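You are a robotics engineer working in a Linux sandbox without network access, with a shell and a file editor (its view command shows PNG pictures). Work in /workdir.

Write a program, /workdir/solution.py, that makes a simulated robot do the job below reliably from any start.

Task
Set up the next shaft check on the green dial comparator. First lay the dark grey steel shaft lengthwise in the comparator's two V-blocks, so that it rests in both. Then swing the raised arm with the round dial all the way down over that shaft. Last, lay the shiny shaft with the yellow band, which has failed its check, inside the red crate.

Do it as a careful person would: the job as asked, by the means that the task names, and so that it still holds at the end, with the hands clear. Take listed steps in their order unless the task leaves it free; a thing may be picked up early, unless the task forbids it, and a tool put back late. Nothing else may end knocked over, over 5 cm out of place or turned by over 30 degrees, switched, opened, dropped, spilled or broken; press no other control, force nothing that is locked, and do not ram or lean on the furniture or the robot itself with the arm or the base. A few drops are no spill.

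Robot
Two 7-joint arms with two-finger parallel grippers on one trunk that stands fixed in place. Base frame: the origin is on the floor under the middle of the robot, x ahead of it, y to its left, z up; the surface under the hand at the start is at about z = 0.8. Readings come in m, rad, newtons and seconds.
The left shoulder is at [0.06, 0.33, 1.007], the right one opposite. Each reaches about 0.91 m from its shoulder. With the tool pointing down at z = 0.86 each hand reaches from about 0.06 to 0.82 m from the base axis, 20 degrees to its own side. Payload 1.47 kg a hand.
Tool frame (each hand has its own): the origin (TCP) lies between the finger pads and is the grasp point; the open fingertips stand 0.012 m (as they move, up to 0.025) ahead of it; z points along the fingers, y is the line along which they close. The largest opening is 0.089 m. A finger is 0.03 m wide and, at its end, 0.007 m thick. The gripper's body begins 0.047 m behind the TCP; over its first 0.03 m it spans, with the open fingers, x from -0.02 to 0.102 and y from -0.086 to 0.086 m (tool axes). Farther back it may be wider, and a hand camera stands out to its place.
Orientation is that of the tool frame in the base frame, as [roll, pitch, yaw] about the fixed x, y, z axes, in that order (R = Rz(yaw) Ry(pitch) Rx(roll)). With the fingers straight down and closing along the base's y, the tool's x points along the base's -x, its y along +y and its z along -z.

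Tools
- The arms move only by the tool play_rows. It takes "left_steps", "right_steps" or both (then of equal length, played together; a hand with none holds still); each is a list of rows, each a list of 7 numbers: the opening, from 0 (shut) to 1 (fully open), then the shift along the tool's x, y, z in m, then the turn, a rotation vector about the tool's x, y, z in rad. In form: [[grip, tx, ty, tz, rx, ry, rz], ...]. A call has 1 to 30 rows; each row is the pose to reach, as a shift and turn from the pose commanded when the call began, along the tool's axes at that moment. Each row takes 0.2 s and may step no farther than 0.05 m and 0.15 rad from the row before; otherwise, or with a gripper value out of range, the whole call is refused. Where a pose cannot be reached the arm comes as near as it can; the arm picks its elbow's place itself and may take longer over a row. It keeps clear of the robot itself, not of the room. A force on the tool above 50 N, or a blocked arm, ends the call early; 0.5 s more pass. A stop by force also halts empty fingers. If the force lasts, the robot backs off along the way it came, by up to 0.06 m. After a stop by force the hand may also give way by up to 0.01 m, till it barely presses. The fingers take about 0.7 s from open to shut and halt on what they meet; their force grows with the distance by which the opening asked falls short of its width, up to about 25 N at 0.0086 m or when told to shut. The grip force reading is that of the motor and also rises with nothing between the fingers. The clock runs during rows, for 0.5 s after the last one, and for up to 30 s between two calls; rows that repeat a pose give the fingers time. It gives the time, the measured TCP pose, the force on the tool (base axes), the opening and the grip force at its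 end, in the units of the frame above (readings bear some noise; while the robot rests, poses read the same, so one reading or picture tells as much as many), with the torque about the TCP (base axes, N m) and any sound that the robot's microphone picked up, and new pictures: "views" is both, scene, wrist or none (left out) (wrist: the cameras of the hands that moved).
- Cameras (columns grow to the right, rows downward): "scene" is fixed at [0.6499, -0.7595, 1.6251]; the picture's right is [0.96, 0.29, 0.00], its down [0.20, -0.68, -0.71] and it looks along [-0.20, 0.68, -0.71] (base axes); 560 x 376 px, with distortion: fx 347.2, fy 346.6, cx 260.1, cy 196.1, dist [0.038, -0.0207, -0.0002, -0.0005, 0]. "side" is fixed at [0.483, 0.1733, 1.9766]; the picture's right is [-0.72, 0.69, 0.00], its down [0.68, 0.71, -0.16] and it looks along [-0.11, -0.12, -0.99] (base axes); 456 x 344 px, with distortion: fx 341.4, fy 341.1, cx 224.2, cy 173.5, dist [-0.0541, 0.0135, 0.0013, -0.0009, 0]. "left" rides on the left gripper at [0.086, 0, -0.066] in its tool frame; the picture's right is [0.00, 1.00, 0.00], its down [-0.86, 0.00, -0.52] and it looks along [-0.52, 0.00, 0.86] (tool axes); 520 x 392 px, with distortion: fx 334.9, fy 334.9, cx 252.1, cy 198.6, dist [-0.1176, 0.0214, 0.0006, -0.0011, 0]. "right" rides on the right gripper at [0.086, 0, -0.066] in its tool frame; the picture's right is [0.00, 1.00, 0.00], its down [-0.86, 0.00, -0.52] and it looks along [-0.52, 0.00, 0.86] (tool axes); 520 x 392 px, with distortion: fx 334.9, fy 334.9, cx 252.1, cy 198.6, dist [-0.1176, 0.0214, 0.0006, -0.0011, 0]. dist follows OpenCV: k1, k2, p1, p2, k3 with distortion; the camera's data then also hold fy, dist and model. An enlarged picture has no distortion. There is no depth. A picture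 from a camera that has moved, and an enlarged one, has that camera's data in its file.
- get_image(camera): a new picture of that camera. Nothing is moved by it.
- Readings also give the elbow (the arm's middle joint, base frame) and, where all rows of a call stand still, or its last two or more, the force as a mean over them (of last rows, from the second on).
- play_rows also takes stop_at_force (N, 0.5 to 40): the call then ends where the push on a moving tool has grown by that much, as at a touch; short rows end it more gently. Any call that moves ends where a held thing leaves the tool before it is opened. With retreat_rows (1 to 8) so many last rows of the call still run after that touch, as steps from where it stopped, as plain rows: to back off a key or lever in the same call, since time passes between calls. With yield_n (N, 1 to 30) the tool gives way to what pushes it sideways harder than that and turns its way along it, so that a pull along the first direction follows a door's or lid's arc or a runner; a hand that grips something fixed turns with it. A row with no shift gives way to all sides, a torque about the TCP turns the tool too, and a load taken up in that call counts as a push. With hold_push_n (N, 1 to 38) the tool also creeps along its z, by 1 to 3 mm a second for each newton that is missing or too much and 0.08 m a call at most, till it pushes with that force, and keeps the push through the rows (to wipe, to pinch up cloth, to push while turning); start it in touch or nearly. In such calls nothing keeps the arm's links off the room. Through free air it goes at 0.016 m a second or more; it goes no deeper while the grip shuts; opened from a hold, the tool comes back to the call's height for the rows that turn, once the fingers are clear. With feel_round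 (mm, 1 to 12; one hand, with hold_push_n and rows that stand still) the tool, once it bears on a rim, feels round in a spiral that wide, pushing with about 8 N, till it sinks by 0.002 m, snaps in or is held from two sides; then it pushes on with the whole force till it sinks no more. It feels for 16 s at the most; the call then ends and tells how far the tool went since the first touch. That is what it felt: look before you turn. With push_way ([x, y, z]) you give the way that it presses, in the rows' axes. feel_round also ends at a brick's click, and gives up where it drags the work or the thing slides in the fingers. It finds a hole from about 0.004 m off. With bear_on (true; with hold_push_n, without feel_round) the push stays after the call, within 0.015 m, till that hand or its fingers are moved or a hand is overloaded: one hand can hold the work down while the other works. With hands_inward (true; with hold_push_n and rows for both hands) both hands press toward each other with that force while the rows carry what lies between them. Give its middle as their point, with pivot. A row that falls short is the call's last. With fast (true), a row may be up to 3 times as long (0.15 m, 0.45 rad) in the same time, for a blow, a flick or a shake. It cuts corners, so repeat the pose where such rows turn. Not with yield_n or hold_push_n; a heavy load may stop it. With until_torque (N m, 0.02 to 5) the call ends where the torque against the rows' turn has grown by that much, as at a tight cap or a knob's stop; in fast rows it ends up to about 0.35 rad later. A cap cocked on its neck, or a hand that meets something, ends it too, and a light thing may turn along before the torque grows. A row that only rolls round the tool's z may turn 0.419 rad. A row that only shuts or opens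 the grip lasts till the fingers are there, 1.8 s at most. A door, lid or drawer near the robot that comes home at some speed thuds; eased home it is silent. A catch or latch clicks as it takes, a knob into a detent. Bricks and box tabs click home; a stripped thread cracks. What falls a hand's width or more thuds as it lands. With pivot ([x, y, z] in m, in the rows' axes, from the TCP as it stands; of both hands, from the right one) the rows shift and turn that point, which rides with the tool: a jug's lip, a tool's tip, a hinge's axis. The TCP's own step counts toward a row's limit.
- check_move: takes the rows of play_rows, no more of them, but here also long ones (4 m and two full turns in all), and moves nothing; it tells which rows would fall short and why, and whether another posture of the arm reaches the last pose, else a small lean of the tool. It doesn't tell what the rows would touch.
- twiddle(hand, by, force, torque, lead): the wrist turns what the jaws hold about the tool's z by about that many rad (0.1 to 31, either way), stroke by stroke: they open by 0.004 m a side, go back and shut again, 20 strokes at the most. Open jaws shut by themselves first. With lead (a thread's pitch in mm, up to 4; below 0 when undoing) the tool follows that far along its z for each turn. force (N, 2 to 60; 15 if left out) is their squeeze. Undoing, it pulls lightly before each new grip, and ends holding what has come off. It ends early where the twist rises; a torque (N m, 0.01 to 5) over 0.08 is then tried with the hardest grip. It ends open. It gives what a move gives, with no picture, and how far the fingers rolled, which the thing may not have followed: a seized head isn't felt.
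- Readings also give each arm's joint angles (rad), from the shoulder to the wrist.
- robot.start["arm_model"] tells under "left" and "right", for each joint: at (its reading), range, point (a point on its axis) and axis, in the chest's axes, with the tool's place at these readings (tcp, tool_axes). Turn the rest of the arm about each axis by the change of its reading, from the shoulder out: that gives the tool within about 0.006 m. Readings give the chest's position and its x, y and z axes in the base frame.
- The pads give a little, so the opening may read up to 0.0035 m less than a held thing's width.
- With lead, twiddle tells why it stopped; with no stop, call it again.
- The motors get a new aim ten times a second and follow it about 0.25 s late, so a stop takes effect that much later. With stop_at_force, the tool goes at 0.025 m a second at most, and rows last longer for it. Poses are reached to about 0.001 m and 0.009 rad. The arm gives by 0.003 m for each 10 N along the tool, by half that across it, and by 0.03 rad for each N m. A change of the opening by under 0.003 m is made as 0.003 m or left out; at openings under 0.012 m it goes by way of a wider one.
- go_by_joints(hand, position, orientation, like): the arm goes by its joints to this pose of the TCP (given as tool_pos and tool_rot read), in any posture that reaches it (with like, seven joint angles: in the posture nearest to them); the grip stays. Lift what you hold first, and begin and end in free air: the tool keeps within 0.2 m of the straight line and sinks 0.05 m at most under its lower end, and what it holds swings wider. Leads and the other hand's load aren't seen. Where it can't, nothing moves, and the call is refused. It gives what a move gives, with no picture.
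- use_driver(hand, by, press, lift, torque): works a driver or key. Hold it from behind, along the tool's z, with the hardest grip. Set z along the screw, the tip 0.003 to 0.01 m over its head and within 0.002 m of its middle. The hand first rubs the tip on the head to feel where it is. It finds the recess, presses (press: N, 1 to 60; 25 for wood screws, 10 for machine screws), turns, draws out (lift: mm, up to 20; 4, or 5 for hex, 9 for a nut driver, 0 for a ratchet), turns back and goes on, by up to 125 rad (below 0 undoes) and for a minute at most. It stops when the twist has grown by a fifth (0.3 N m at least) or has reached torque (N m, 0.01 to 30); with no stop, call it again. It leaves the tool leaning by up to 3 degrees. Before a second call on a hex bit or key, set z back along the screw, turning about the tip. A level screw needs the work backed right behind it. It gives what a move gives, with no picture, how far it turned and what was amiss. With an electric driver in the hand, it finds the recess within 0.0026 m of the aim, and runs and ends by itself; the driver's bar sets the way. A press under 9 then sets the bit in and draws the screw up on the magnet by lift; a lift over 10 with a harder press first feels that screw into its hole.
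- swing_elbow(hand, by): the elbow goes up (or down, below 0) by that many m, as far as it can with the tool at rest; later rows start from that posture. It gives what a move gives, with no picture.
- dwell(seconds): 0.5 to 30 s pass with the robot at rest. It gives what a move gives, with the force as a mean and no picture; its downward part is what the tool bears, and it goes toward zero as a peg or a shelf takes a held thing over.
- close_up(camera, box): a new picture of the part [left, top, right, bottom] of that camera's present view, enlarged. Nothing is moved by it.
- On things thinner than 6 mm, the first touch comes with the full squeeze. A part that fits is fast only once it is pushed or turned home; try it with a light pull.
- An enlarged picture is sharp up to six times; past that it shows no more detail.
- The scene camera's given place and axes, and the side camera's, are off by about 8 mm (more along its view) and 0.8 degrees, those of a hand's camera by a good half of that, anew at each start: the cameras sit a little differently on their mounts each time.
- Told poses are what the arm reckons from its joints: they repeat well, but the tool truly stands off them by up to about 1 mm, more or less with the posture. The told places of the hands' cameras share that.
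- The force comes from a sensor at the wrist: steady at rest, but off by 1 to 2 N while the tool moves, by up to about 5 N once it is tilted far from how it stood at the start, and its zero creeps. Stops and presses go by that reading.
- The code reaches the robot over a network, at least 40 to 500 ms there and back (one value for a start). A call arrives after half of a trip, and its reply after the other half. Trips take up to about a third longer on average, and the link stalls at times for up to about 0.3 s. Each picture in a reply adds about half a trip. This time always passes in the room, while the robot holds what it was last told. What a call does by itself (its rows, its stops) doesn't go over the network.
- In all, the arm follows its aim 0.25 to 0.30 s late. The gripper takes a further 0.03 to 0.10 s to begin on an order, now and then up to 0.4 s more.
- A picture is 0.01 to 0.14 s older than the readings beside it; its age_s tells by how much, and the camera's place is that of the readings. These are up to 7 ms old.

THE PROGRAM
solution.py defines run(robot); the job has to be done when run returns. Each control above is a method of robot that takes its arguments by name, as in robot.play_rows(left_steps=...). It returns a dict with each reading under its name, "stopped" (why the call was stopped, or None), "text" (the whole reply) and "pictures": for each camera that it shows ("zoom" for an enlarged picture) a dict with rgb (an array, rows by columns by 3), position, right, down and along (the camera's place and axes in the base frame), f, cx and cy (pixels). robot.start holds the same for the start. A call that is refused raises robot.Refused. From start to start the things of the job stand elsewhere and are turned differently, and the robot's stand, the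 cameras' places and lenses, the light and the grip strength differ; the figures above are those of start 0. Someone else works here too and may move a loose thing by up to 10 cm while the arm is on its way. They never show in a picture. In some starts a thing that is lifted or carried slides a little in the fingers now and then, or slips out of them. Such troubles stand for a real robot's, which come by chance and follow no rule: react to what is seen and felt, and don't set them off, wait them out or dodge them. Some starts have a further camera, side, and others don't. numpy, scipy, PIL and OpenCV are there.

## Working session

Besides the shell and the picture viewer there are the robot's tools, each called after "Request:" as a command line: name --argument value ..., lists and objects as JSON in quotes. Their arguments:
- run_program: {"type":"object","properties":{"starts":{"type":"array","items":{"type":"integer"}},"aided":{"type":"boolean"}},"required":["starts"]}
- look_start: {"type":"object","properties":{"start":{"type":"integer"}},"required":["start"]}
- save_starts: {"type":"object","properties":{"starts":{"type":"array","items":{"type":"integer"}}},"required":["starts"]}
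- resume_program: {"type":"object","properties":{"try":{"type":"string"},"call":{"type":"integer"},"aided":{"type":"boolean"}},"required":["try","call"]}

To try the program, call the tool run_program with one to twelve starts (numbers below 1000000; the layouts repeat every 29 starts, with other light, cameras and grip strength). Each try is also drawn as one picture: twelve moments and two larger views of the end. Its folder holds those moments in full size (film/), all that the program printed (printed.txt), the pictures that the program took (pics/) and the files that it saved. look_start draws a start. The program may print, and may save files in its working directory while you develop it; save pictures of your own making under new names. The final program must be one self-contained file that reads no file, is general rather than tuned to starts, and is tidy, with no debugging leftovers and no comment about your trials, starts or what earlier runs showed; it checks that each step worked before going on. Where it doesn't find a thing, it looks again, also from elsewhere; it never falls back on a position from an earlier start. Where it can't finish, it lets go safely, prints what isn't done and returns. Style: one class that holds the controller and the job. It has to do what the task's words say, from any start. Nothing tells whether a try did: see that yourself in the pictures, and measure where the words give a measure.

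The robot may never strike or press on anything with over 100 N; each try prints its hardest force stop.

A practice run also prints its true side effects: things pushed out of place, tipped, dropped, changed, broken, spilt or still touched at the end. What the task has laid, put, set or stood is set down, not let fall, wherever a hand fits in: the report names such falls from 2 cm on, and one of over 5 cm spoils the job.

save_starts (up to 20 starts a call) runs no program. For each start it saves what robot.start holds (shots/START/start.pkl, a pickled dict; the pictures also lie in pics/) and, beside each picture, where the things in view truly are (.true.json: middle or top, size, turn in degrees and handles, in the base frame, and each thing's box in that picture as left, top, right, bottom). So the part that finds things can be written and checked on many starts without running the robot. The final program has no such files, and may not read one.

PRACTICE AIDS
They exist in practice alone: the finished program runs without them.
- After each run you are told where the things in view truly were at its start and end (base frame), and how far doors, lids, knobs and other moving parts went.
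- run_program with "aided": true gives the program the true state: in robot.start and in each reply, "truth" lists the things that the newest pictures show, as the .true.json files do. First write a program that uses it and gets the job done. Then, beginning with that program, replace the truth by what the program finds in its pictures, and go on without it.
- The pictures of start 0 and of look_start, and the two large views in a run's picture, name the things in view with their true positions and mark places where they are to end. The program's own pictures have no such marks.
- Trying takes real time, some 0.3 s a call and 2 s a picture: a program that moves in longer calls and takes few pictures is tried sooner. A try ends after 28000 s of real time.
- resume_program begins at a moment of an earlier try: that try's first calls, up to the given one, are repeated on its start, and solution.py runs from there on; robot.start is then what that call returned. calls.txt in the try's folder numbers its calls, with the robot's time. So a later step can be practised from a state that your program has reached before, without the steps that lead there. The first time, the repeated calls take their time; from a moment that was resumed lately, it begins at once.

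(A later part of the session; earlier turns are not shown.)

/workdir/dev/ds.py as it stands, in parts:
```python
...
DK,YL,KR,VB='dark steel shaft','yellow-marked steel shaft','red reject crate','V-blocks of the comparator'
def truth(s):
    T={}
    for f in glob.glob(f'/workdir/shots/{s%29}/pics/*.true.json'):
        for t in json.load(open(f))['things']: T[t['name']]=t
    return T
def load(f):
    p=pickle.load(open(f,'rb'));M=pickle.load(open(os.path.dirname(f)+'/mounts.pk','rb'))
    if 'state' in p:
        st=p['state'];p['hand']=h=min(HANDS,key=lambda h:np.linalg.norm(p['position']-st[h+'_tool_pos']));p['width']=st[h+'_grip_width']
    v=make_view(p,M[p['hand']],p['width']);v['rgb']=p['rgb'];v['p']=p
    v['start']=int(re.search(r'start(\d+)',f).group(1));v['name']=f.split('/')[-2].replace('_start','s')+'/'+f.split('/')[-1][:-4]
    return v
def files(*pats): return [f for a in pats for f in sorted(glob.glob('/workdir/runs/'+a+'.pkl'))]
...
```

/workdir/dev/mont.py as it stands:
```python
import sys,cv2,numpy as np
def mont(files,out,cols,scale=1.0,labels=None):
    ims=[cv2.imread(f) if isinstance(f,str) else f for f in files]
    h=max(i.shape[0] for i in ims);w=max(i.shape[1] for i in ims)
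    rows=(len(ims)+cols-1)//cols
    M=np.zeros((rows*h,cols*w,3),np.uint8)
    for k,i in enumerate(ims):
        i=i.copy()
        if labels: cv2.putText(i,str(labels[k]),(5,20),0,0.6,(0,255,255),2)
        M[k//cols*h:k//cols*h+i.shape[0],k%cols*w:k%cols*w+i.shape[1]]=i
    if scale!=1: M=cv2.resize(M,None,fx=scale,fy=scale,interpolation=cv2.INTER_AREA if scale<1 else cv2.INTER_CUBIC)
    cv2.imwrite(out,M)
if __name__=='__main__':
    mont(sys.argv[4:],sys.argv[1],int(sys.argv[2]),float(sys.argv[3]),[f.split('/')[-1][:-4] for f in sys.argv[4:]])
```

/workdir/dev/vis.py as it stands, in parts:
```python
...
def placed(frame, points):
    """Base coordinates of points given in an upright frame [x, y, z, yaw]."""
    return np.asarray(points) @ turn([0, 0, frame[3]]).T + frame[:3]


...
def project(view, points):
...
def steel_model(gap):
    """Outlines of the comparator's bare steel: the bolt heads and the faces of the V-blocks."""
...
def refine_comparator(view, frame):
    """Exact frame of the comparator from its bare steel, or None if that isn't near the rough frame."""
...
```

```bash
cd /workdir/dev && cat job.py; cat devtail.py; cat mk.sh; cat ds.py; cat rs.py; cat x1.py
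```

```text
# ---------------------------------------------------------------- controller and job

def require(condition, complaint):
    if not condition:
        raise RuntimeError(complaint)


def best_of(findings):
    """The finding of highest quality among pairs of quality and finding, or None."""
    return max(findings, key=lambda pair: pair[0], default=(0, None))[1]


class ShaftCheck:
    """Works with one hand at a time, the other one parked, and does the job in checked steps."""

    def __init__(self, robot):
        self.robot = robot
        self.readings = dict(robot.start)
        self.opening = dict.fromkeys(HANDS, OPEN)
        self.hand = None
        self.mounts = {}
        self.surveys = []
        self.comparator = None
        self.holding = False
        self.dropped = False
        self.resting_pose = None  # where on the bench the held shaft can be put back
        self.setbacks = 0

    # ------------------------------------------------------------ moving

    def reading(self, name):
        return np.array(self.readings[f"{self.hand}_{name}"])

    def axes(self):
        return Rotation.from_euler("xyz", self.reading("tool_rot")).as_matrix()

    def pose(self):
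        """The measured pose; its heading counts the whole turns that the wrist's last joint has made."""
        place, wound = self.reading("tool_pos"), self.reading("joint angles")[6]
        heading, lean, pitch = Rotation.from_matrix(FINGERS_DOWN @ self.axes()).as_euler("ZXY") * [-1, 1, 1]
        turns = np.round((wound - winding(self.hand, place, heading)) / (2 * np.pi))
        return np.r_[place, heading + SIDE[self.hand] * 2 * np.pi * turns, lean, pitch]

    def grips(self, radius):
        return abs(self.reading("grip_width") - 2 * radius) < 0.004

    def play(self, steps, **options):
        """Plays rows of shift and turn, minding a held shaft; gives the reason for a stop, if any."""
        rows = [[self.opening[self.hand] / OPEN, *map(float, step)] for step in steps]
        self.readings.update(self.robot.play_rows(**{f"{self.hand}_steps": rows}, **options))
        if self.holding and not self.grips(SHAFT_RADIUS):
            self.holding, self.dropped = False, True
            raise RuntimeError("the shaft slipped out of the fingers")
        return self.readings["stopped"]

    def set_fingers(self, opening):
        self.opening[self.hand] = opening
        self.play([np.zeros(6)])

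    def move(self, *poses, step=0.035, touch=None):
        """Goes through poses; with touch (N) it ends at such a push, and tells whether it did."""
        path = [self.pose()]
        for pose in poses:
            change = pose - path[-1]
            count = int(max(np.linalg.norm(change[:3]) / step, np.abs(change[3:]).sum() / 0.13)) + 1
            path += list(np.linspace(path[-1], pose, count + 1)[1:])
        for first in range(1, len(path), ROWS):
            place, axes = self.reading("tool_pos"), self.axes()
            steps = [np.r_[(pose[:3] - place) @ axes, Rotation.from_matrix(axes.T @ attitude(pose[3:])).as_rotvec()]
                     for pose in path[first:first + ROWS]]
            stopped = self.play(steps, **({"stop_at_force": touch} if touch else {}))
            if stopped:
                require(touch, stopped)
                return True
        require(np.linalg.norm(self.reading("tool_pos") - path[-1][:3]) < 0.01, "the hand fell short of its goal")
        return False

    def approach(self, pose, step=0.005):
        require(not self.move(pose, step=step, touch=4), "the hand met something on its way")

    def touch_down(self, pose, beyond):
        """Lowers the hand to a pose, or so far beyond it, until it bears; tells whether it does."""
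        self.approach(raised(pose, 0.01), step=0.003)
        return self.move(raised(pose, -beyond), step=0.001, touch=3)

    def back_off(self, z):
        """Draws the hand back along its fingers, up to height z."""
        pose, fingers = self.pose(), self.axes()[:, 2]
        if pose[2] < z - 0.005:
            self.move(np.r_[pose[:3] + fingers * (z - pose[2]) / fingers[2], pose[3:]], step=0.02)

    def travel(self, pose, opening=OPEN):
        """Takes the empty hand to a pose, passing above the dial; an arm that has wound itself up is parked first."""
        if np.abs(self.reading("joint angles")[[0, 2, 4]]).max() > 2.3:
            self.park()
        self.back_off(HOVER_HEIGHT)
        self.opening[self.hand] = opening
        above = [drawn_in(self.hand, raised(end, TRAVEL_HEIGHT - end[2]))
                 for end in (self.pose(), pose) if end[2] < TRAVEL_HEIGHT - 0.005]
        self.move(*above, pose)

    def park(self):
        """Takes the empty hand aside, into a posture in which no joint is near its end."""
        self.back_off(HOVER_HEIGHT)
        pose, side = self.pose(), SIDE[self.hand]
        if pose[2] < TRAVEL_HEIGHT + 0.03:
            self.move(drawn_in(self.hand, raised(pose, TRAVEL_HEIGHT + 0.05 - pose[2])))
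        x, y, z = PARKING
        self.readings.update(self.robot.go_by_joints(hand=self.hand, position=[x, side * y, z],
                                                     orientation=[np.pi, 0, side * np.pi / 2], like=PARKING_JOINTS))
        require(not self.readings["stopped"], "the hand was stopped on its way aside")

    def use(self, hand):
        """Makes this the working hand: the other one is parked, and this one's camera calibrated."""
        if hand != self.hand:
            self.hand = OTHER[hand]
            self.park()
            self.hand = hand
        if hand not in self.mounts:
            self.survey(STATIONS[0])

    # ------------------------------------------------------------ looking

    def picture(self):
        return self.robot.get_image(camera=self.hand)["pictures"][self.hand]

    def look(self):
        return make_view(self.picture(), self.mounts[self.hand], self.reading("grip_width"))

    def aim_down(self, place, heading):
        """Holds the camera high above a place, looking straight down."""
        angles = [heading, 0, SURVEY_PITCH]
        self.travel(np.r_[[place[0], place[1], SURVEY_HEIGHT] - attitude(angles) @ CAMERA_PLACE, angles])

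    def survey(self, station):
        """Takes three turned views from above a station; a hand's first such views calibrate its camera."""
        side, pictures = SIDE[self.hand], []
        for quarter in (3, 2, 1) if side * self.pose()[3] > np.pi else (1, 2, 3):
            self.aim_down([station[0], side * station[1]], side * quarter * np.pi / 2)
            pictures.append(self.picture())
        if self.hand not in self.mounts:
            views = [make_view(picture, np.zeros(6)) for picture in pictures]
            self.mounts[self.hand] = mount_from_turning(views, mount_from_fingers(views))
        self.surveys += [make_view(picture, self.mounts[self.hand]) for picture in pictures]

    def search(self, name, finder, first_hand):
        """The best that a finder sees in the surveys at hand, or else from one station after another."""
        first, searched = self.setbacks // 2 % len(STATIONS), 0
        tour = itertools.product(STATIONS[first:] + STATIONS[:first], (first_hand, OTHER[first_hand]))
        for station, hand in [(None, None), *tour]:
            if station:
                self.use(hand)
                if len(self.surveys) == searched:
                    self.survey(station)
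            found = best_of(pair for view in self.surveys[searched:] for pair in finder(view))
            if found is not None:
                return found
            searched = len(self.surveys)
        raise RuntimeError(f"the {name} is nowhere to be seen")

    def hover(self, centre, heading, height=HOVER_HEIGHT, aside=0.0):
        """Looks along a shaft that lies at a centre, from above its near end."""
        place = centre - 0.07 * heading_vector(heading) + aside * heading_vector(heading + np.pi / 2)
        self.travel(drawn_in(self.hand, upright(place, height, heading)))
        return self.look()

    # ------------------------------------------------------------ handling shafts

    def grasp_heading(self, centre, heading):
        """The better way round to hold a shaft: camera clear of the comparator and in reach, wrist little wound."""
        def cost(option):
            camera = centre[:3] - 0.1 * heading_vector(option)
            return (max(0, 0.15 - level_distance(camera, self.comparator))
                    + max(0, level_distance(camera, SHOULDER[self.hand]) - REACH - 0.02)
                    + 0.005 * abs(winding(self.hand, centre, option)))
        return min(both_ways(self.hand, centre, heading), key=cost)

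    def home_in(self, ends, banded):
        """Looks at a shaft from beside and from above, following it if it was moved; gives the pose that grasps it."""
        for aside in (0.08, -0.08, 0.08):
            centre = ends.mean(axis=0)
            heading = self.grasp_heading(centre, direction(*ends))
            views = [self.hover(centre, heading, TRAVEL_HEIGHT, aside), self.hover(centre, heading)]
            beside, above = (best_of(find_shafts(view, banded, centre, 0.14)) for view in views)
            require(beside is not None or above is not None, "the shaft isn't where it was seen")
            if beside is None or above is None:
                ends = beside if above is None else above
            else:
                ends = triangulate_shaft(views[0]["place"], beside, views[1]["place"], above)
            near, far = sorted(ends, key=lambda end: end @ heading_vector(heading))
            skew = (direction(near, far) - heading + np.pi) % (2 * np.pi) - np.pi
            if level_distance(ends.mean(axis=0), centre) < 0.02 and abs(skew) < 0.15:
                angles = [heading + skew, 0, np.arcsin(unit(near - far)[2])]
                return np.r_[ends.mean(axis=0) - SHAFT_AHEAD * attitude(angles)[:, 2], angles]
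        raise RuntimeError("the shaft doesn't lie still")

    def pick_up(self, ends, banded):
        grasp = self.home_in(ends, banded)
        self.opening[self.hand] = SHAFT_OPENING
        self.move(raised(grasp, HOVER_HEIGHT - grasp[2]))
        self.approach(raised(grasp, 0.016))
        ends = grasp[:3] + shaft_ends([0, 0, SHAFT_AHEAD], 0) @ attitude(grasp[3:]).T
        require(shaft_lies_along(self.look(), ends), "the shaft isn't between the fingers")
        self.touch_down(grasp, 0.006)
        self.set_fingers(0)
        require(self.grips(SHAFT_RADIUS), "the fingers didn't close on the shaft")
        self.holding, self.dropped = True, False
        if self.resting_pose is None or grasp[2] < BENCH + FINGERTIP + 0.003:
            self.resting_pose = grasp
        self.back_off(max(CARRY_HEIGHT, grasp[2] + 0.06))

    def with_turning_room(self, pose):
        """A pose made upright and drawn back from the comparator, far enough for a held shaft to turn."""
        crowding = max(0, within(self.comparator, pose[:3])[0] + TURNING_ROOM)
        return upright(pose[:3] - crowding * heading_vector(self.comparator[3]), pose[2], pose[3])

    def carry(self, pose):
        """Takes the held shaft to a pose, turning it only where it can't meet the comparator."""
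        self.move(self.with_turning_room(self.pose()), self.with_turning_room(pose), pose)

    def release(self):
        self.holding = False
        self.set_fingers(SHAFT_OPENING)

    def lay_down(self, pose):
        require(self.touch_down(pose, 0.012), "nothing is there to take the shaft")
        self.release()

    def pass_on(self, ends, banded):
        """Lays a shaft on a free part of the bench that both hands reach; gives its ends there."""
        self.use(nearer_hand(ends.mean(axis=0)))
        middle = np.array([SHARED_REACH, 0, BENCH])
        self.aim_down(middle, SIDE[self.hand] * np.pi)
        place, bareness = find_free_place(self.look(), middle)
        require(bareness > 0.95, "there is no free place to pass the shaft on")
        self.pick_up(ends, banded)
        heading = self.grasp_heading(place, place[3])
        self.carry(upright(place, CARRY_HEIGHT, heading))
        self.lay_down(upright(place, BENCH + FINGERTIP, heading))
        return shaft_ends(place[:3] + [0, 0, SHAFT_RADIUS], heading)

    def fetch(self, banded, goal, hands):
        """Finds a shaft and picks it up with one of the given hands that also reaches the goal."""
        ends = self.search("shaft", lambda view: find_shafts(view, banded, view["place"], 0.36), "right")

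        def stretch(hand):
            return max(level_distance(place, SHOULDER[hand]) for place in (ends.mean(axis=0), goal))

        if min(map(stretch, hands)) > REACH:
            ends = self.pass_on(ends, banded)
        self.use(min(hands, key=stretch))
        self.pick_up(ends, banded)

    # ------------------------------------------------------------ at the comparator

    def comparator_pose(self, point, lean, ahead=0.0):
        """The pose, along the V-blocks, that has a point of the comparator's frame so far ahead of the TCP."""
        angles = [unwound(self.hand, self.comparator, self.comparator[3] + np.pi / 2), lean, 0]
        return np.r_[placed(self.comparator, point) - ahead * attitude(angles)[:, 2], angles]

    def handle_pose(self, angle, ahead=0.012):
        """The pose that holds the dial arm's handle; the hand leans more as the arm comes down."""
        return self.comparator_pose(handle_place(angle, -0.063), np.pi / 4 - angle / 3, ahead)

    def inspect(self):
        """Looks at the comparator from close by, from elsewhere after a setback, and measures its frame anew."""
        if self.comparator is None:
            self.comparator = self.search("comparator", find_comparator, "right")
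        self.use(nearer_hand(self.comparator))
        self.travel(self.comparator_pose(VIEWPOINTS[self.setbacks % len(VIEWPOINTS)], np.radians(12)))
        view = self.look()
        self.comparator = refine_comparator(view, self.comparator)
        require(self.comparator is not None, "the comparator isn't where it was seen")
        return view

    def shaft_is_seated(self, view):
        return shaft_lies_along(view, placed(self.comparator, shaft_ends([0, 0, SEAT_HEIGHT], np.pi / 2)))

    def arm_angle(self, view):
        angle, quality = find_handle(view, self.comparator)
        require(quality > 0.3, "the dial arm's handle can't be made out")
        return angle

    def seat_dark_shaft(self):
        if self.shaft_is_seated(self.inspect()):
            return
        self.fetch(False, self.comparator, [self.hand])
        self.carry(self.comparator_pose([-TURNING_ROOM, 0, CARRY_HEIGHT - BENCH], 0))
        self.move(self.comparator_pose([-0.1, 0, SEAT_HEIGHT + 0.033], SEAT_LEAN, SHAFT_AHEAD))
        seat = self.comparator_pose([0, 0, SEAT_HEIGHT], SEAT_LEAN, SHAFT_AHEAD)
        self.approach(raised(seat, 0.028))
        self.lay_down(seat)
        require(self.shaft_is_seated(self.inspect()), "the shaft doesn't rest in both V-blocks")

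    def lower_dial_arm(self):
        angle, nearly_down = self.arm_angle(self.inspect()), np.radians(8)
        self.travel(self.handle_pose(angle, 0.09), opening=0.04)
        self.approach(self.handle_pose(angle))
        self.set_fingers(2 * HANDLE_RADIUS - 0.003)  # a light grip, in which the handle can roll
        if angle > nearly_down:
            self.move(*map(self.handle_pose, np.linspace(angle, nearly_down, 20)))
        stopped = self.move(*map(self.handle_pose, np.arange(min(angle, nearly_down), -0.2, -0.015)), touch=5)
        self.release()
        view = self.inspect()
        require(stopped and self.arm_angle(view) < np.radians(6), "the dial arm isn't all the way down")
        require(self.shaft_is_seated(view), "the shaft has left the V-blocks")

    # ------------------------------------------------------------ at the crate

    def crate_heading(self, crate):
        """The diagonal of the crate along which the hand comes in most directly, with the wrist not overwound."""
        options = [heading for skew in (-CRATE_DIAGONAL, CRATE_DIAGONAL)
                   for heading in both_ways(self.hand, crate, crate[3] + skew)
                   if abs(winding(self.hand, crate, heading)) < 2.6]
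        return min(options, key=lambda heading: level_distance(crate[:3] - 0.1 * heading_vector(heading), self.pose()))

    def carry_to_crate(self, crate):
        """Brings the held shaft up to the crate, following that if it was moved; gives its frame."""
        for rise in (0.02, 0.08, 0.16, 0.08):
            heading = self.crate_heading(crate)
            place = crate[:3] - 0.1 * heading_vector(heading)
            self.carry(drawn_in(self.hand, upright(place, CARRY_HEIGHT + rise, heading)))
            seen = best_of(find_crate(self.look()))
            if seen is not None:
                if level_distance(seen, crate) < 0.015:
                    return seen
                crate = seen
        raise RuntimeError("the crate isn't where it was seen")

    def reject_banded_shaft(self):
        crate = self.search("red crate", find_crate, "left")
        if any(shaft_is_in_crate(view, crate) for view in self.surveys):
            if not self.dropped:
                return
            self.dropped = False  # it fell in: one try at laying it properly
        self.fetch(True, crate, HANDS)
        crate = self.carry_to_crate(crate)
        heading = self.crate_heading(crate)
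        self.carry(upright(crate, CARRY_HEIGHT, heading))
        self.lay_down(upright(crate, BENCH + CRATE_FLOOR + FINGERTIP, heading))
        require(shaft_is_in_crate(self.hover(crate[:3], heading), crate), "the shaft isn't seen in the crate")

    # ------------------------------------------------------------ the job

    def let_go(self):
        """Frees the hand after a setback; a held shaft is set down where it was taken from the bench."""
        if self.holding:
            self.back_off(CARRY_HEIGHT)
            self.carry(upright(self.resting_pose, CARRY_HEIGHT, self.resting_pose[3]))
            self.move(raised(self.resting_pose, -0.015), step=0.002, touch=6)
        if self.opening[self.hand] < SHAFT_OPENING:
            self.release()

    def withdraw(self):
        self.let_go()
        self.park()

    def attempt(self, action):
        """Tries an action until it works, each new try with a free hand and a new look; tells whether it did."""
        for number in range(ATTEMPTS):
            try:
                if number:
                    self.let_go()
                action()
                return True
            except (RuntimeError, self.robot.Refused) as trouble:
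                print(f"Setback: {trouble}.")
                self.setbacks += 1
                self.surveys = []
        return False

    def run(self):
        steps = {"lay the dark shaft in the V-blocks": self.seat_dark_shaft,
                 "swing the dial arm down": self.lower_dial_arm,
                 "lay the banded shaft in the red crate": self.reject_banded_shaft}
        undone = list(steps)
        while undone and self.attempt(steps[undone[0]]):
            undone.pop(0)
        if not self.attempt(self.withdraw):
            undone.append("take the hands clear")
        print("Not done: " + "; ".join(undone) + "." if undone else "All three steps are done.")


def run(robot):
    ShaftCheck(robot).run()


# ---- development logging
import pickle as _pk, sys as _sys, traceback as _tb
def _who(n=2):
    f=_sys._getframe(n);o=[]
    while f and f.f_code.co_name not in('attempt','run'):
        o.append(f.f_code.co_name);f=f.f_back
    return [x for x in o if x not in('play','move','look','_play','_picture','picture')]
def _log(*a):
    with open('log.txt','a') as f: print(*a,file=f)
_p0,_q0=ShaftCheck.play,ShaftCheck.picture
def _play(s,steps,**o):
    try: return _p0(s,steps,**o)
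    finally:
        r=s.readings;extra=[l[:230] for l in r['text'].split('\n') if not l.startswith(('left_','right_','chest','clock')) and 'joints allow' not in l]
        extra=['TOUCH' if 'as much as was asked' in l else l for l in extra]
        p=s.pose()
        _log(r['clock'],'<'.join(_who()[:3]),s.hand[0],p[:3].round(4).tolist(),np.degrees(p[3:]).round().tolist(),'q',s.reading('joint angles').round(1).tolist(),'F',s.reading('wrist_force').tolist(),'w',s.reading('grip_width'),s.reading('gripper_force'),*extra)
_k0=ShaftCheck.park
def _park(s):
    _k0(s);r=s.readings;_log(r['clock'],'PARK',_who()[0],s.hand,s.pose().round(2).tolist(),s.reading('joint angles').round(1).tolist(),*[l[:230] for l in r['text'].split('\n') if not l.startswith(('left_','right_','chest','clock'))])
ShaftCheck.park=_park
def _picture(s):
    p=_q0(s);s.n=getattr(s,'n',0)+1;w=_who();tag=w[0] if w[0]!='hover' else w[1]
    name=f"{s.n:02d}_{tag.replace('_','')}"
    _pk.dump(dict(p,hand=s.hand,width=float(s.reading('grip_width')),pose=s.pose(),comparator=s.comparator),open(name+'.pkl','wb'));_log('  PIC',name)
    return p
ShaftCheck.play,ShaftCheck.picture=_play,_picture
def require(c,m):
    if not c: _log('FAIL',m);raise RuntimeError(m)
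def run(robot):
    s=ShaftCheck(robot)
    try: s.run()
    finally: _pk.dump(s.mounts,open('mounts.pk','wb'))
#!/bin/bash
cd /workdir/dev
cat vis.py job.py > final.py
if [ "$1" = final ]; then cp final.py ../solution.py; else cat final.py devtail.py $1 > ../solution.py; fi
python3 -c "import final"
from vis import *
import pickle,glob,json,os,sys,time,re
from mont import mont
np.set_printoptions(suppress=True,linewidth=200,precision=3)
DK,YL,KR,VB='dark steel shaft','yellow-marked steel shaft','red reject crate','V-blocks of the comparator'
def truth(s):
    T={}
    for f in glob.glob(f'/workdir/shots/{s%29}/pics/*.true.json'):
        for t in json.load(open(f))['things']: T[t['name']]=t
    return T
def load(f):
    p=pickle.load(open(f,'rb'));M=pickle.load(open(os.path.dirname(f)+'/mounts.pk','rb'))
    if 'state' in p:
        st=p['state'];p['hand']=h=min(HANDS,key=lambda h:np.linalg.norm(p['position']-st[h+'_tool_pos']));p['width']=st[h+'_grip_width']
    v=make_view(p,M[p['hand']],p['width']);v['rgb']=p['rgb'];v['p']=p
    v['start']=int(re.search(r'start(\d+)',f).group(1));v['name']=f.split('/')[-2].replace('_start','s')+'/'+f.split('/')[-1][:-4]
    return v
def files(*pats): return [f for a in pats for f in sorted(glob.glob('/workdir/runs/'+a+'.pkl'))]
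def draw(im,v,P,col,k=1):
    cv2.polylines(im,[((project(v,P)*k+(k-1)/2)*16).astype(np.int32)],False,col,1,cv2.LINE_AA,4)
def fmt(m): return ' '.join(f"{k}={np.round(np.array(x,float),3).tolist()}" for k,x in m.items() if k!='ends') if m else None
from ds import *
import ast
for d in [d for a in sys.argv[1:] for d in sorted(glob.glob(f'/workdir/runs/{a}*'))]:
    s=int(d.split('start')[-1]);T=truth(s);L=open(d+'/log.txt').read().split('\n');o=[]
    for l in L:
        if 'set_fingers<pick_up' in l:
            p=np.array(ast.literal_eval(re.search(r'\[.*?\]',l).group()));n=min((DK,YL),key=lambda n:level_distance(p,T[n]['centre']))
            o.append(f"{l.split()[2]}:{n[0]}{level_distance(p,T[n]['centre'])*1e3:.0f}")
        if 'lay_down' in l and 'TOUCH' in l: o.append('z%.4f'%ast.literal_eval(re.search(r'\[.*?\]',l).group())[2])
    tags=[l.split('_')[-1] for l in L if 'PIC' in l]
    print(d.split('/')[-1],s%29,*o,{t[:4]:tags.count(t) for t in('survey','homein','carrytocrate')},'oor',sum('out of reach' in l for l in L),[l[5:45] for l in L if l.startswith('FAIL')])

def run(robot):
    s=ShaftCheck(robot);s.mount={h:np.zeros(6) for h in HANDS}
    for h,places in (('right',[(0.5,-0.15),(0.3,-0.25),(0.42,0.1)]),('left',[(0.4,-0.1),(0.35,0.25)])):
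        s.use(h)
        for pl in places:
            for sg in (1,-1):
                az=direction(SHOULDER[h],pl)
                try:
                    s.travel(upright(pl,1.0,az+SIDE[h]*np.pi))
                    for w in (2.7,np.pi,3.4):
                        s.move(upright(pl,1.0,az+SIDE[h]*(np.pi+sg*w)));s.move(upright(pl,0.91,az+SIDE[h]*(np.pi+sg*w)))
                        print(h,pl,sg*round(w,2),round(winding(h,pl,s.pose()[3]),2),s.reading('joint angles').round(1).tolist(),s.reading('elbow').round(2).tolist())
                except RuntimeError as e: print(h,pl,sg,e)
```

```bash
cd /workdir/dev && ls ../runs/012_start14519 | head -100 | tr '\n' ' '; grep -n -B3 FAIL ../runs/012_start14519/log.txt | cut -c1-420 | head -40; cat t10.py; cat v.py; cat t7.py
```

```text
01_survey.pkl 02_survey.pkl 03_survey.pkl 04_inspect.pkl 05_homein.pkl 06_homein.pkl 07_pickup.pkl 08_inspect.pkl 09_inspect.pkl 10_inspect.pkl 11_survey.pkl 12_survey.pkl 13_survey.pkl 14_survey.pkl 15_survey.pkl 16_survey.pkl 17_survey.pkl 18_survey.pkl 19_survey.pkl 20_survey.pkl 21_survey.pkl 22_survey.pkl 23_survey.pkl 24_survey.pkl 25_survey.pkl 26_survey.pkl 27_survey.pkl 28_survey.pkl 29_survey.pkl 30_survey.pkl 31_survey.pkl 32_survey.pkl 33_survey.pkl 34_survey.pkl 35_survey.pkl 36_survey.pkl 37_survey.pkl 38_survey.pkl 39_survey.pkl 40_survey.pkl 41_survey.pkl 42_survey.pkl 43_survey.pkl 44_survey.pkl 45_survey.pkl 46_survey.pkl 47_survey.pkl 48_survey.pkl 49_survey.pkl 50_survey.pkl 51_survey.pkl 52_survey.pkl 53_survey.pkl 54_survey.pkl 55_survey.pkl 56_survey.pkl 57_survey.pkl 58_survey.pkl 59_survey.pkl 60_survey.pkl 61_survey.pkl 62_survey.pkl 63_survey.pkl 64_survey.pkl 65_survey.pkl 66_survey.pkl 67_survey.pkl calls.txt film film.png log.txt mounts.pk pics printed.txt solution.py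 48-118.6 travel<aim_down<survey l [0.4401, 0.2602, 1.1886] [90.0, 0.0, 31.0] q [0.6, -0.3, -0.6, 1.8, 0.4, 1.6, -1.5] F [0.4, 0.5, 0.1] w 0.0888 0.0
49-  PIC 13_survey
50-146.4 travel<hover<home_in l [0.1845, -0.1524, 1.0694] [64.0, -0.0, 2.0] q [0.9, 0.0, 0.4, 1.7, 0.0, 1.4, -0.7] F [0.1, 0.1, 0.1] w 0.0888 0.0 left hand out of reach, approached as far as the arm can: row 16 (row 16: the arm would meet the other arm; short by 0.035 m and 0.052 rad)
51:FAIL the hand fell short of its goal
--
65-194.3 PARK use right [0.25, -0.6, 1.15, -4.71, 0.0, 0.0] [-1.0, -0.5, -0.0, 2.0, 0.0, 1.6, 0.6]
66-199.7 travel<hover<home_in l [0.1847, -0.0141, 1.0808] [106.0, 0.0, 0.0] q [-0.0, -0.7, 0.8, 2.1, 0.5, 1.6, -0.6] F [0.2, 0.1, 0.0] w 0.0888 0.1
67-201.6 travel<hover<home_in l [0.1727, -0.1372, 1.065] [74.0, 0.0, 0.0] q [-0.3, -0.3, 1.5, 1.7, 0.3, 1.4, -0.8] F [-0.1, 0.1, 0.0] w 0.0888 0.0 left hand out of reach, approached as far as the arm can: row 5 (row 5: the arm would meet the other arm; short by 0.016 m and 0.07 rad)
68:FAIL the hand fell short of its goal
--
82-250.3 PARK use right [0.25, -0.6, 1.15, -4.72, 0.0, 0.0] [-1.0, -0.5, 0.0, 2.0, 0.0, 1.6, 0.6]
83-255.7 travel<hover<home_in l [0.1836, -0.0155, 1.0786] [107.0, 0.0, -0.0] q [-0.0, -0.7, 0.9, 2.1, 0.5, 1.6, -0.6] F [0.0, -0.2, 0.1] w 0.0888 0.1
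84-258.3 travel<hover<home_in l [0.1713, -0.135, 1.0642] [74.0, 0.0, 0.0] q [-0.3, -0.3, 1.5, 1.8, 0.3, 1.4, -0.8] F [0.1, 0.0, -0.1] w 0.0888 0.0 left hand out of reach, approached as far as the arm can: row 5 (row 5: the arm would meet the other arm; short by 0.019 m and 0.087 rad)
85:FAIL the hand fell short of its goal
--
99-306.7 PARK use right [0.25, -0.6, 1.15, -4.71, 0.0, 0.0] [-1.0, -0.5, -0.0, 2.0, -0.0, 1.6, 0.6]
100-312.7 travel<hover<home_in l [0.1855, -0.0137, 1.0771] [107.0, 0.0, 0.0] q [-0.0, -0.7, 0.9, 2.1, 0.5, 1.6, -0.6] F [0.2, 0.3, 0.1] w 0.0888 0.0
101-315.3 travel<hover<home_in l [0.1713, -0.1372, 1.0651] [75.0, -0.0, -0.0] q [-0.4, -0.3, 1.5, 1.7, 0.3, 1.4, -0.8] F [0.1, 0.1, 0.0] w 0.0888 0.1 left hand out of reach, approached as far as the arm can: row 5 (row 5: the arm would meet the other arm; short by 0.019 m and 0.087 rad)
102:FAIL the hand fell short of its goal
--
130-407.2 PARK use right [0.25, -0.6, 1.15, -4.71, 0.0, 0.0] [-1.0, -0.5, -0.0, 2.0, 0.0, 1.6, 0.6]
131-412.6 travel<hover<home_in l [0.1842, -0.0144, 1.0788] [107.0, -0.0, 0.0] q [-0.0, -0.7, 0.9, 2.1, 0.5, 1.6, -0.6] F [-0.5, 0.1, -0.1] w 0.0888 0.0
132-414.4 travel<hover<home_in l [0.1726, -0.1367, 1.0654] [74.0, 0.0, -0.0] q [-0.4, -0.3, 1.5, 1.7, 0.3, 1.4, -0.8] F [0.3, -0.3, -0.2] w 0.0888 0.2 left hand out of reach, approached as far as the arm can: row 5 (row 5: the arm would meet the other arm; short by 0.017 m and 0.07 rad)
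133:FAIL the hand fell short of its goal
--
161-507.5 PARK use right [0.25, -0.6, 1.15, -4.71, 0.0, 0.0] [-1.0, -0.5, -0.0, 2.0, 0.0, 1.6, 0.6]
162-512.7 travel<hover<home_in l [0.1835, -0.0148, 1.0816] [107.0, -0.0, 0.0] q [-0.0, -0.7, 0.9, 2.1, 0.5, 1.6, -0.6] F [-0.3, -0.1, -0.4] w 0.0888 0.1
163-514.5 travel<hover<home_in l [0.1723, -0.1365, 1.0647] [74.0, 0.0, -0.0] q [-0.3, -0.3, 1.5, 1.7, 0.3, 1.4, -0.8] F [0.3, 0.3, -0.1] w 0.0888 0.1 left hand out of reach, approached as far as the arm can: row 5 (row 5: the arm would meet the other arm; short by 0.016 m and 0.07 rad)
164:FAIL the hand fell short of its goal
--
178-563.2 PARK use right [0.25, -0.6, 1.15, -4.71, 0.0, 0.0] [-1.0, -0.5, -0.0, 2.0, -0.0, 1.6, 0.6]
179-568.4 travel<hover<home_in l [0.1867, -0.0149, 1.0791] [107.0, 0.0, -0.0] q [-0.0, -0.7, 0.9, 2.1, 0.5, 1.6, -0.6] F [-0.6, 0.3, -0.1] w 0.0888 0.0
180-570.2 travel<hover<home_in l [0.1721, -0.1373, 1.0659] [74.0, -0.0, 0.0] q [-0.3, -0.3, 1.5, 1.7, 0.3, 1.4, -0.8] F [-0.2, 0.3, -0.1] w 0.0888 0.0 left hand out of reach, approached as far as the arm can: row 5 (row 5: the arm would meet the other arm; short by 0.018 m and 0.087 rad)
181:FAIL the hand fell short of its goal
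--
195-618.7 PARK use right [0.25, -0.6, 1.15, -4.71, 0.0, 0.0] [-1.0, -0.5, 0.0, 2.0, -0.0, 1.6, 0.6]
196-624.0 travel<hover<home_in l [0.1864, -0.0151, 1.0777] [107.0, 0.0, -0.0] q [-0.0, -0.7, 0.9, 2.1, 0.5, 1.6, -0.6] F [0.0, 0.1, -0.1] w 0.0888 0.0
197-625.8 travel<hover<home_in l [0.1718, -0.1371, 1.0657] [74.0, -0.0, -0.0] q [-0.3, -0.3, 1.5, 1.7, 0.3, 1.4, -0.8] F [-0.2, 0.2, -0.1] w 0.0888 0.0 left hand out of reach, approached as far as the arm can: row 5 (row 5: the arm would meet the other arm; short by 0.018 m and 0.087 rad)
198:FAIL the hand fell short of its goal
from ds import *
ims=[]
for f in files(*sys.argv[1:]):
    v=load(f);im=v['rgb'][:,:,::-1].copy();p=v['p']['pose'];c=p[:3]+.07*heading_vector(p[3])
    for g in shaft_guesses(v,c,.36 if 'survey' in f else .18,.805)[:4]:
        m=measure_shaft(v,g);e=m and whole_shaft(v,m);draw(im,v,np.linspace(*g,20),(255,0,0))
        if m and m['alone']>.1: print(v['name'][-9:],m['ends'].mean(0)[:2],fmt(m),'-' if e is None else has_band(v,e));draw(im,v,np.linspace(*m['ends'],20),(0,0,255))
    ims.append(im)
mont(ims,'o.png',4,.7)
import sys,pickle,glob
from mont import mont
fs=[f for a in sys.argv[3:] for f in sorted(glob.glob('/workdir/runs/'+a+'.pkl'))]
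mont([pickle.load(open(f,'rb'))['rgb'][:,:,::-1] for f in fs],'/workdir/dev/o.png',int(sys.argv[1]),float(sys.argv[2]),[f.split('start')[-1][:-4] for f in fs])
from ds import *
last=None;E=[]
for f in files(*[a+'*/*inspect' for a in sys.argv[1:]]):
    v=load(f);V=truth(v['start'])[VB]['top'];fr,q=refine_comparator(v,v['p']['comparator']);a,aq=find_handle(v,fr)
    m=measure_shaft(v,placed(fr,shaft_ends([0,0,SEAT_HEIGHT],np.pi/2)))
    if v['start']!=last: print('\n',v['start'],end=' ');last=v['start']
    e=np.r_[(fr[:2]-V[:2])*1e3,np.degrees(fr[3])];E.append(e)
    print(*e.round(1),f'q{q:.2f} a{np.degrees(a):.0f}/{aq:.2f}',m and (within(fr,m['ends'])[:,:2]*1e3).round().astype(int).ravel().tolist(),m and f"c{m['cover']:.1f}",end=' | ')
print('\n',np.mean(E,0),np.std(E,0),np.abs(E).max(0))
```

```bash
cd /workdir/dev && sed -i 's/fr,q=refine_comparator(v,v\[.p.\]\[.comparator.\])/fr=refine_comparator(v,v["p"]["comparator"]);q=0/' t7.py && python3 t7.py 012 011; grep -n 'lay_down\|pick_up\|seat_dark' ../runs/012_start5816/log.txt | cut -c1-260 | head -20; python3 -c "
from ds import *
print(truth(5816)[DK],truth(5816)[VB])"
```

```text
 11618 -0.4 -0.3 0.4 q0.00 a76/0.87 None None | -0.4 -0.3 0.4 q0.00 a76/0.83 [1, -124, 0, 127] c0.7 | -0.4 -0.3 0.4 q0.00 a77/0.80 [1, -125, 1, 127] c0.7 | -1.4 -0.8 0.3 q0.00 a2/0.72 [2, -124, 1, 46] c0.7 | 
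 14519 -0.4 -0.4 0.1 q0.00 a74/0.77 None None | -0.4 -0.9 0.2 q0.00 a74/0.79 [0, -124, 1, 128] c0.8 | -0.9 -0.9 0.3 q0.00 a75/0.79 [0, -123, 2, 128] c0.8 | -1.4 -1.4 0.1 q0.00 a1/0.73 [1, -123, 0, 124] c0.6 | 
 17420 -0.2 -1.8 -0.1 q0.00 a75/0.85 None None | -0.7 -1.3 0.4 q0.00 a75/0.79 [0, -125, 2, 127] c0.7 | -0.7 -1.3 0.4 q0.00 a76/0.80 [0, -125, 2, 126] c0.7 | -1.2 -1.3 -0.1 q0.00 a2/0.64 [1, -125, 0, 126] c0.6 | 
 2915 0.9 0.1 0.1 q0.00 a75/0.76 None None | -0.6 1.1 0.5 q0.00 a75/0.76 [0, -125, 1, 127] c0.8 | 0.4 1.1 0.2 q0.00 a74/0.76 [-1, -124, -1, 127] c0.7 | -0.6 0.6 0.3 q0.00 a0/0.74 [1, -124, -1, 124] c0.7 | 
 5816 -3.1 -2.4 2.6 q0.00 a76/0.79 None None | -0.1 -1.9 0.3 q0.00 a75/0.72 [-1, -125, -1, 128] c0.7 | 0.4 -1.9 0.3 q0.00 a74/0.73 [-1, -125, -2, 127] c0.7 | -1.6 -3.4 0.2 q0.00 a2/0.72 [1, -125, 0, 55] c0.7 | 
 8717 -1.6 -2.1 0.1 q0.00 a75/0.85 None None | -2.6 -2.1 0.5 q0.00 a75/0.78 [0, -126, 1, 126] c0.8 | -2.6 -1.6 0.3 q0.00 a75/0.79 [0, -126, 1, 126] c0.8 | -2.6 -2.6 0.4 q0.00 a0/0.70 [0, -126, 2, 57] c0.7 | 
 120 -0.6 -0.3 0.1 q0.00 a75/0.87 None None | -0.6 -0.3 0.2 q0.00 a74/0.79 [0, -121, 0, 130] c0.8 | -0.6 0.2 0.1 q0.00 a75/0.79 [-1, -122, 1, 130] c0.8 | -1.6 -0.3 0.1 q0.00 a2/0.76 [1, -121, 0, 126] c0.7 | 
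 123 -0.3 -0.9 0.5 q0.00 a75/0.80 None None | -0.3 -0.4 0.5 q0.00 a75/0.80 [0, -125, 1, 128] c0.8 | -0.3 -0.4 0.5 q0.00 a75/0.80 [0, -125, 2, 127] c0.8 | -0.8 -0.9 0.4 q0.00 a1/0.74 [1, -124, 1, 50] c0.8 | 
 127 -0.7 1.1 -0.1 q0.00 a75/0.89 None None | -0.7 0.6 -0.5 q0.00 a72/0.92 None None | -0.2 0.1 -0.5 q0.00 a74/0.75 None None | -0.7 0.1 -0.5 q0.00 a74/0.77 [1, -124, -2, 127] c0.8 | 0.3 0.1 -0.5 q0.00 a74/0.76 [0, -123, -2, 128] c0.8 | 1.8 0.6 -0.8 q0.00 a-2/0.68 [1, -124, -3, 23] c0.8 | 
 129 -0.5 -2.2 -0.1 q0.00 a76/0.85 None None | -0.5 -1.7 0.1 q0.00 a75/0.80 [0, -126, 1, 126] c0.8 | -1.0 -1.7 0.3 q0.00 a75/0.80 [0, -126, 2, 126] c0.8 | -1.0 -2.7 -0.1 q0.00 a2/0.70 [1, -126, 1, 125] c0.7 | 
 138 -0.7 -1.0 0.5 q0.00 a75/0.74 None None | -0.7 -0.5 0.4 q0.00 a75/0.75 [0, -124, 2, 128] c0.7 | -0.7 -0.0 0.4 q0.00 a75/0.75 [0, -125, 2, 128] c0.7 | -1.2 -0.5 0.5 q0.00 a2/0.68 [1, -124, 2, 51] c0.7 | 
 142 0.2 -0.3 -0.1 q0.00 a75/0.81 None None | -1.3 -0.3 0.3 q0.00 a75/0.77 [0, -124, 2, 129] c0.8 | -1.3 -0.3 0.3 q0.00 a76/0.80 [1, -123, 1, 129] c0.8 | -1.3 -0.3 0.4 q0.00 a0/0.61 [1, -123, 1, 128] c0.7 | 
 [-0.737 -0.768  0.22 ] [0.862 1.04  0.457] [3.118 3.437 2.6  ]
8:21.6 travel<inspect<seat_dark_shaft r [0.5794, -0.2159, 1.0589] [-270.0, 12.0, -0.0] q [-1.1, 0.1, 1.4, 1.8, -0.1, 1.1, 1.9] F [-0.2, 0.1, 0.2] w 0.0887 0.1
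15:44.3 pick_up<fetch<seat_dark_shaft r [0.5036, -0.1257, 0.9804] [-85.0, -0.0, 0.0] q [-0.9, 0.8, 1.7, 1.9, -0.8, 1.5, -0.6] F [0.0, 0.0, 0.1] w 0.0255 0.1
16:49.6 approach<pick_up<fetch r [0.5034, -0.1269, 0.8704] [-85.0, 0.0, 0.0] q [-0.8, 0.9, 1.5, 2.0, -1.0, 1.3, -0.6] F [0.0, 0.1, 0.0] w 0.0255 0.0
17:51.6 approach<pick_up<fetch r [0.5028, -0.1253, 0.8412] [-85.0, 0.0, 0.0] q [-0.8, 1.0, 1.5, 2.1, -1.1, 1.2, -0.5] F [-0.1, 0.1, 0.1] w 0.0255 0.1
19:53.5 approach<touch_down<pick_up r [0.5033, -0.1256, 0.8354] [-86.0, 0.0, 0.0] q [-0.8, 1.0, 1.5, 2.1, -1.1, 1.2, -0.5] F [0.1, 0.0, 0.2] w 0.0255 0.0
20:56.8 touch_down<pick_up<fetch r [0.5037, -0.1254, 0.8247] [-85.0, -0.0, -0.0] q [-0.8, 1.0, 1.4, 2.1, -1.1, 1.2, -0.5] F [0.0, 0.0, 0.5] w 0.0255 0.0 TOUCH
21:58.3 set_fingers<pick_up<fetch r [0.5037, -0.1253, 0.8247] [-85.0, -0.0, 0.0] q [-0.8, 1.0, 1.4, 2.1, -1.1, 1.2, -0.5] F [-0.3, 0.5, 0.2] w 0.0099 28.1
22:60.3 back_off<pick_up<fetch r [0.5027, -0.1262, 0.9303] [-85.0, -0.0, -0.0] q [-0.9, 0.9, 1.6, 2.0, -0.9, 1.4, -0.6] F [0.1, 0.1, -1.4] w 0.0099 28.2
23:65.5 carry<seat_dark_shaft r [0.4425, -0.1378, 0.9297] [-231.0, -0.0, -0.0] q [-1.4, 0.3, 1.9, 2.2, -0.4, 1.0, 1.6] F [-0.4, 0.2, -1.4] w 0.0099 27.3
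24:67.6 carry<seat_dark_shaft r [0.4421, -0.1403, 0.9303] [-267.0, 0.0, 0.0] q [-1.5, 0.3, 2.0, 2.3, -0.3, 1.0, 2.2] F [-0.1, -0.1, -1.2] w 0.0099 27.6
25:69.4 seat_dark_shaft r [0.51, -0.138, 0.9064] [-267.0, 35.0, 0.0] q [-1.8, 0.1, 2.2, 2.5, -1.1, 0.3, 2.9] F [-0.4, 0.0, -1.2] w 0.0099 28.2
26:74.4 approach<seat_dark_shaft r [0.6103, -0.1326, 0.9013] [-268.0, 35.0, 0.0] q [-2.1, -0.3, 2.4, 2.2, -0.3, 0.1, 2.2] F [-0.2, 0.1, -1.5] w 0.0099 27.9
27:76.5 approach<touch_down<lay_down r [0.6105, -0.1332, 0.8839] [-267.0, 35.0, 0.0] q [-2.1, -0.3, 2.5, 2.3, -0.3, 0.1, 2.2] F [-0.2, -0.3, -1.1] w 0.0099 27.7
28:78.6 touch_down<lay_down<seat_dark_shaft r [0.6114, -0.133, 0.8797] [-267.0, 35.0, 0.0] q [-2.1, -0.3, 2.5, 2.3, -0.3, 0.1, 2.2] F [1.4, -0.1, -0.5] w 0.0099 27.7 TOUCH
29:79.8 set_fingers<release<lay_down r [0.6111, -0.1336, 0.8794] [-267.0, 35.0, 0.0] q [-2.1, -0.3, 2.5, 2.3, -0.3, 0.1, 2.2] F [-0.3, 0.0, 0.0] w 0.0258 0.0
33:93.0 travel<inspect<seat_dark_shaft r [0.5868, -0.2188, 1.0622] [-267.0, 12.0, 0.0] q [-0.7, 0.1, 1.0, 1.8, -0.1, 1.1, 1.8] F [0.1, 0.1, -0.2] w 0.0887 0.1
58:157.1 pick_up<fetch<reject_banded_shaft l [0.3724, -0.152, 0.9797] [68.0, -0.0, -0.0] q [0.8, 0.4, 0.2, 1.6, -0.1, 1.2, -0.9] F [0.0, 0.0, -0.5] w 0.0255 0.1
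59:162.3 approach<pick_up<fetch l [0.3734, -0.1516, 0.8713] [68.0, -0.0, -0.0] q [0.8, 0.4, 0.2, 1.7, -0.1, 1.0, -0.9] F [-0.1, 0.1, -0.2] w 0.0255 0.0
60:164.3 approach<pick_up<fetch l [0.3731, -0.1514, 0.8405] [68.0, -0.0, -0.0] q [0.8, 0.5, 0.2, 1.8, -0.1, 0.9, -0.9] F [-0.2, 0.0, 0.0] w 0.0255 0.0
62:165.9 approach<touch_down<pick_up l [0.3729, -0.1518, 0.8352] [68.0, -0.0, -0.0] q [0.8, 0.5, 0.2, 1.8, -0.1, 0.9, -0.9] F [-0.1, 0.0, -0.2] w 0.0255 0.1
{'name': 'dark steel shaft', 'centre': [0.503, -0.125, 0.805], 'size': [0.25, 0.01, 0.01], 'yaw': -86.0, 'tilt': 0, 'foot_top_z': [0.8, 0.81], 'box': [2, 178, 175, 198]} {'name': 'V-blocks of the comparator', 'top': [0.625, -0.13, 0.852], 'size': [0.26, 0.024], 'yaw': -90.0}
```

```bash
cd /workdir/dev && cat > t11.py <<'E'
from ds import *
ims=[]
for f in files(*sys.argv[1:]):
    v=load(f);V=truth(v['start'])[VB]['top'];r=v['p']['comparator'];fr=refine_comparator(v,r)
    print(f, 'rough',(r[:2]-V[:2])*1e3,np.degrees(r[3]),'fine',(fr[:2]-V[:2])*1e3,np.degrees(fr[3]))
    im=cv2.resize(v['rgb'][:,:,::-1],None,fx=2,fy=2)
    for p in project(v,placed(fr,steel_model(0.0)[:,:3])): cv2.circle(im,tuple((p*2+.5).round().astype(int).tolist()),1,(0,0,255),-1)
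    ims.append(im)
mont(ims,'o.png',2,.8)
E
python3 t11.py '012_start5816/04*'; cat > t12.py <<'E'
from ds import *
for f in files('0*/04_inspect'):
    v=load(f);V=truth(v['start'])[VB]['top'];r=v['p'].get('comparator')
    if r is None: continue
    fr=refine_comparator(v,r)
    print(v['name'], 'rough',((r[:2]-V[:2])*1e3).round(1),np.degrees(r[3]).round(1),'fine',((fr[:2]-V[:2])*1e3).round(1),np.degrees(fr[3]).round(1))
E
python3 t12.py
```

```text
/workdir/runs/012_start5816/04_inspect.pkl rough [-5.618 -0.437] 0.0 fine [-3.118 -2.437] 2.6
008s58/04_inspect rough [-3.2 -2.2] 0.0 fine [ 2.3 -2.7] -0.7
008s59/04_inspect rough [-7.1 -0.3] 0.0 fine [0.9 0.2] -0.5
008s64/04_inspect rough [-1.1 -1.2] 0.0 fine [ 1.4 -1.7] 0.1
008s84/04_inspect rough [-6.7 -0.7] 0.0 fine [-0.2 -1.7] 0.4
009s101/04_inspect rough [-4.8 -1.4] 0.0 fine [-0.8 -1.4] 0.5
009s109/04_inspect rough [-3.1 -2.3] 0.0 fine [-0.1 -1.8] 0.4
009s110/04_inspect rough [-2.3 -1.1] 0.0 fine [-1.3 -0.6] 1.4
009s112/04_inspect rough [-6.  -1.1] 0.0 fine [ 0.  -0.6] 0.4
009s113/04_inspect rough [-4.8 -0.3] 0.0 fine [-0.8 -1.8] 0.4
009s96/04_inspect rough [-4.  -1.9] 0.0 fine [ 0.  -0.4] 0.5
011s120/04_inspect rough [-5.6  0.7] 0.0 fine [-0.6 -0.3] 0.1
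011s123/04_inspect rough [-5.8  1.6] 0.0 fine [-0.3 -0.9] 0.5
011s127/04_inspect rough [-4.7 -0.4] 0.0 fine [-0.7  1.1] -0.1
011s129/04_inspect rough [-5.5 -0.2] 0.0 fine [-0.5 -2.2] -0.1
011s138/04_inspect rough [-2.7  0.5] 0.0 fine [-0.7 -1. ] 0.5
011s142/04_inspect rough [-5.3 -2.8] 0.0 fine [ 0.2 -0.3] -0.1
012s11618/04_inspect rough [-3.9  0.2] 0.0 fine [-0.4 -0.3] 0.4
012s14519/04_inspect rough [-3.9 -1.9] 0.0 fine [-0.4 -0.4] 0.1
012s17420/04_inspect rough [-4.7  0.7] 0.0 fine [-0.2 -1.8] -0.1
012s2915/04_inspect rough [-2.6  2.6] 0.0 fine [0.9 0.1] 0.1
012s5816/04_inspect rough [-5.6 -0.4] 0.0 fine [-3.1 -2.4] 2.6
012s8717/04_inspect rough [-9.1 -0.1] 0.0 fine [-1.6 -2.1] 0.1
```

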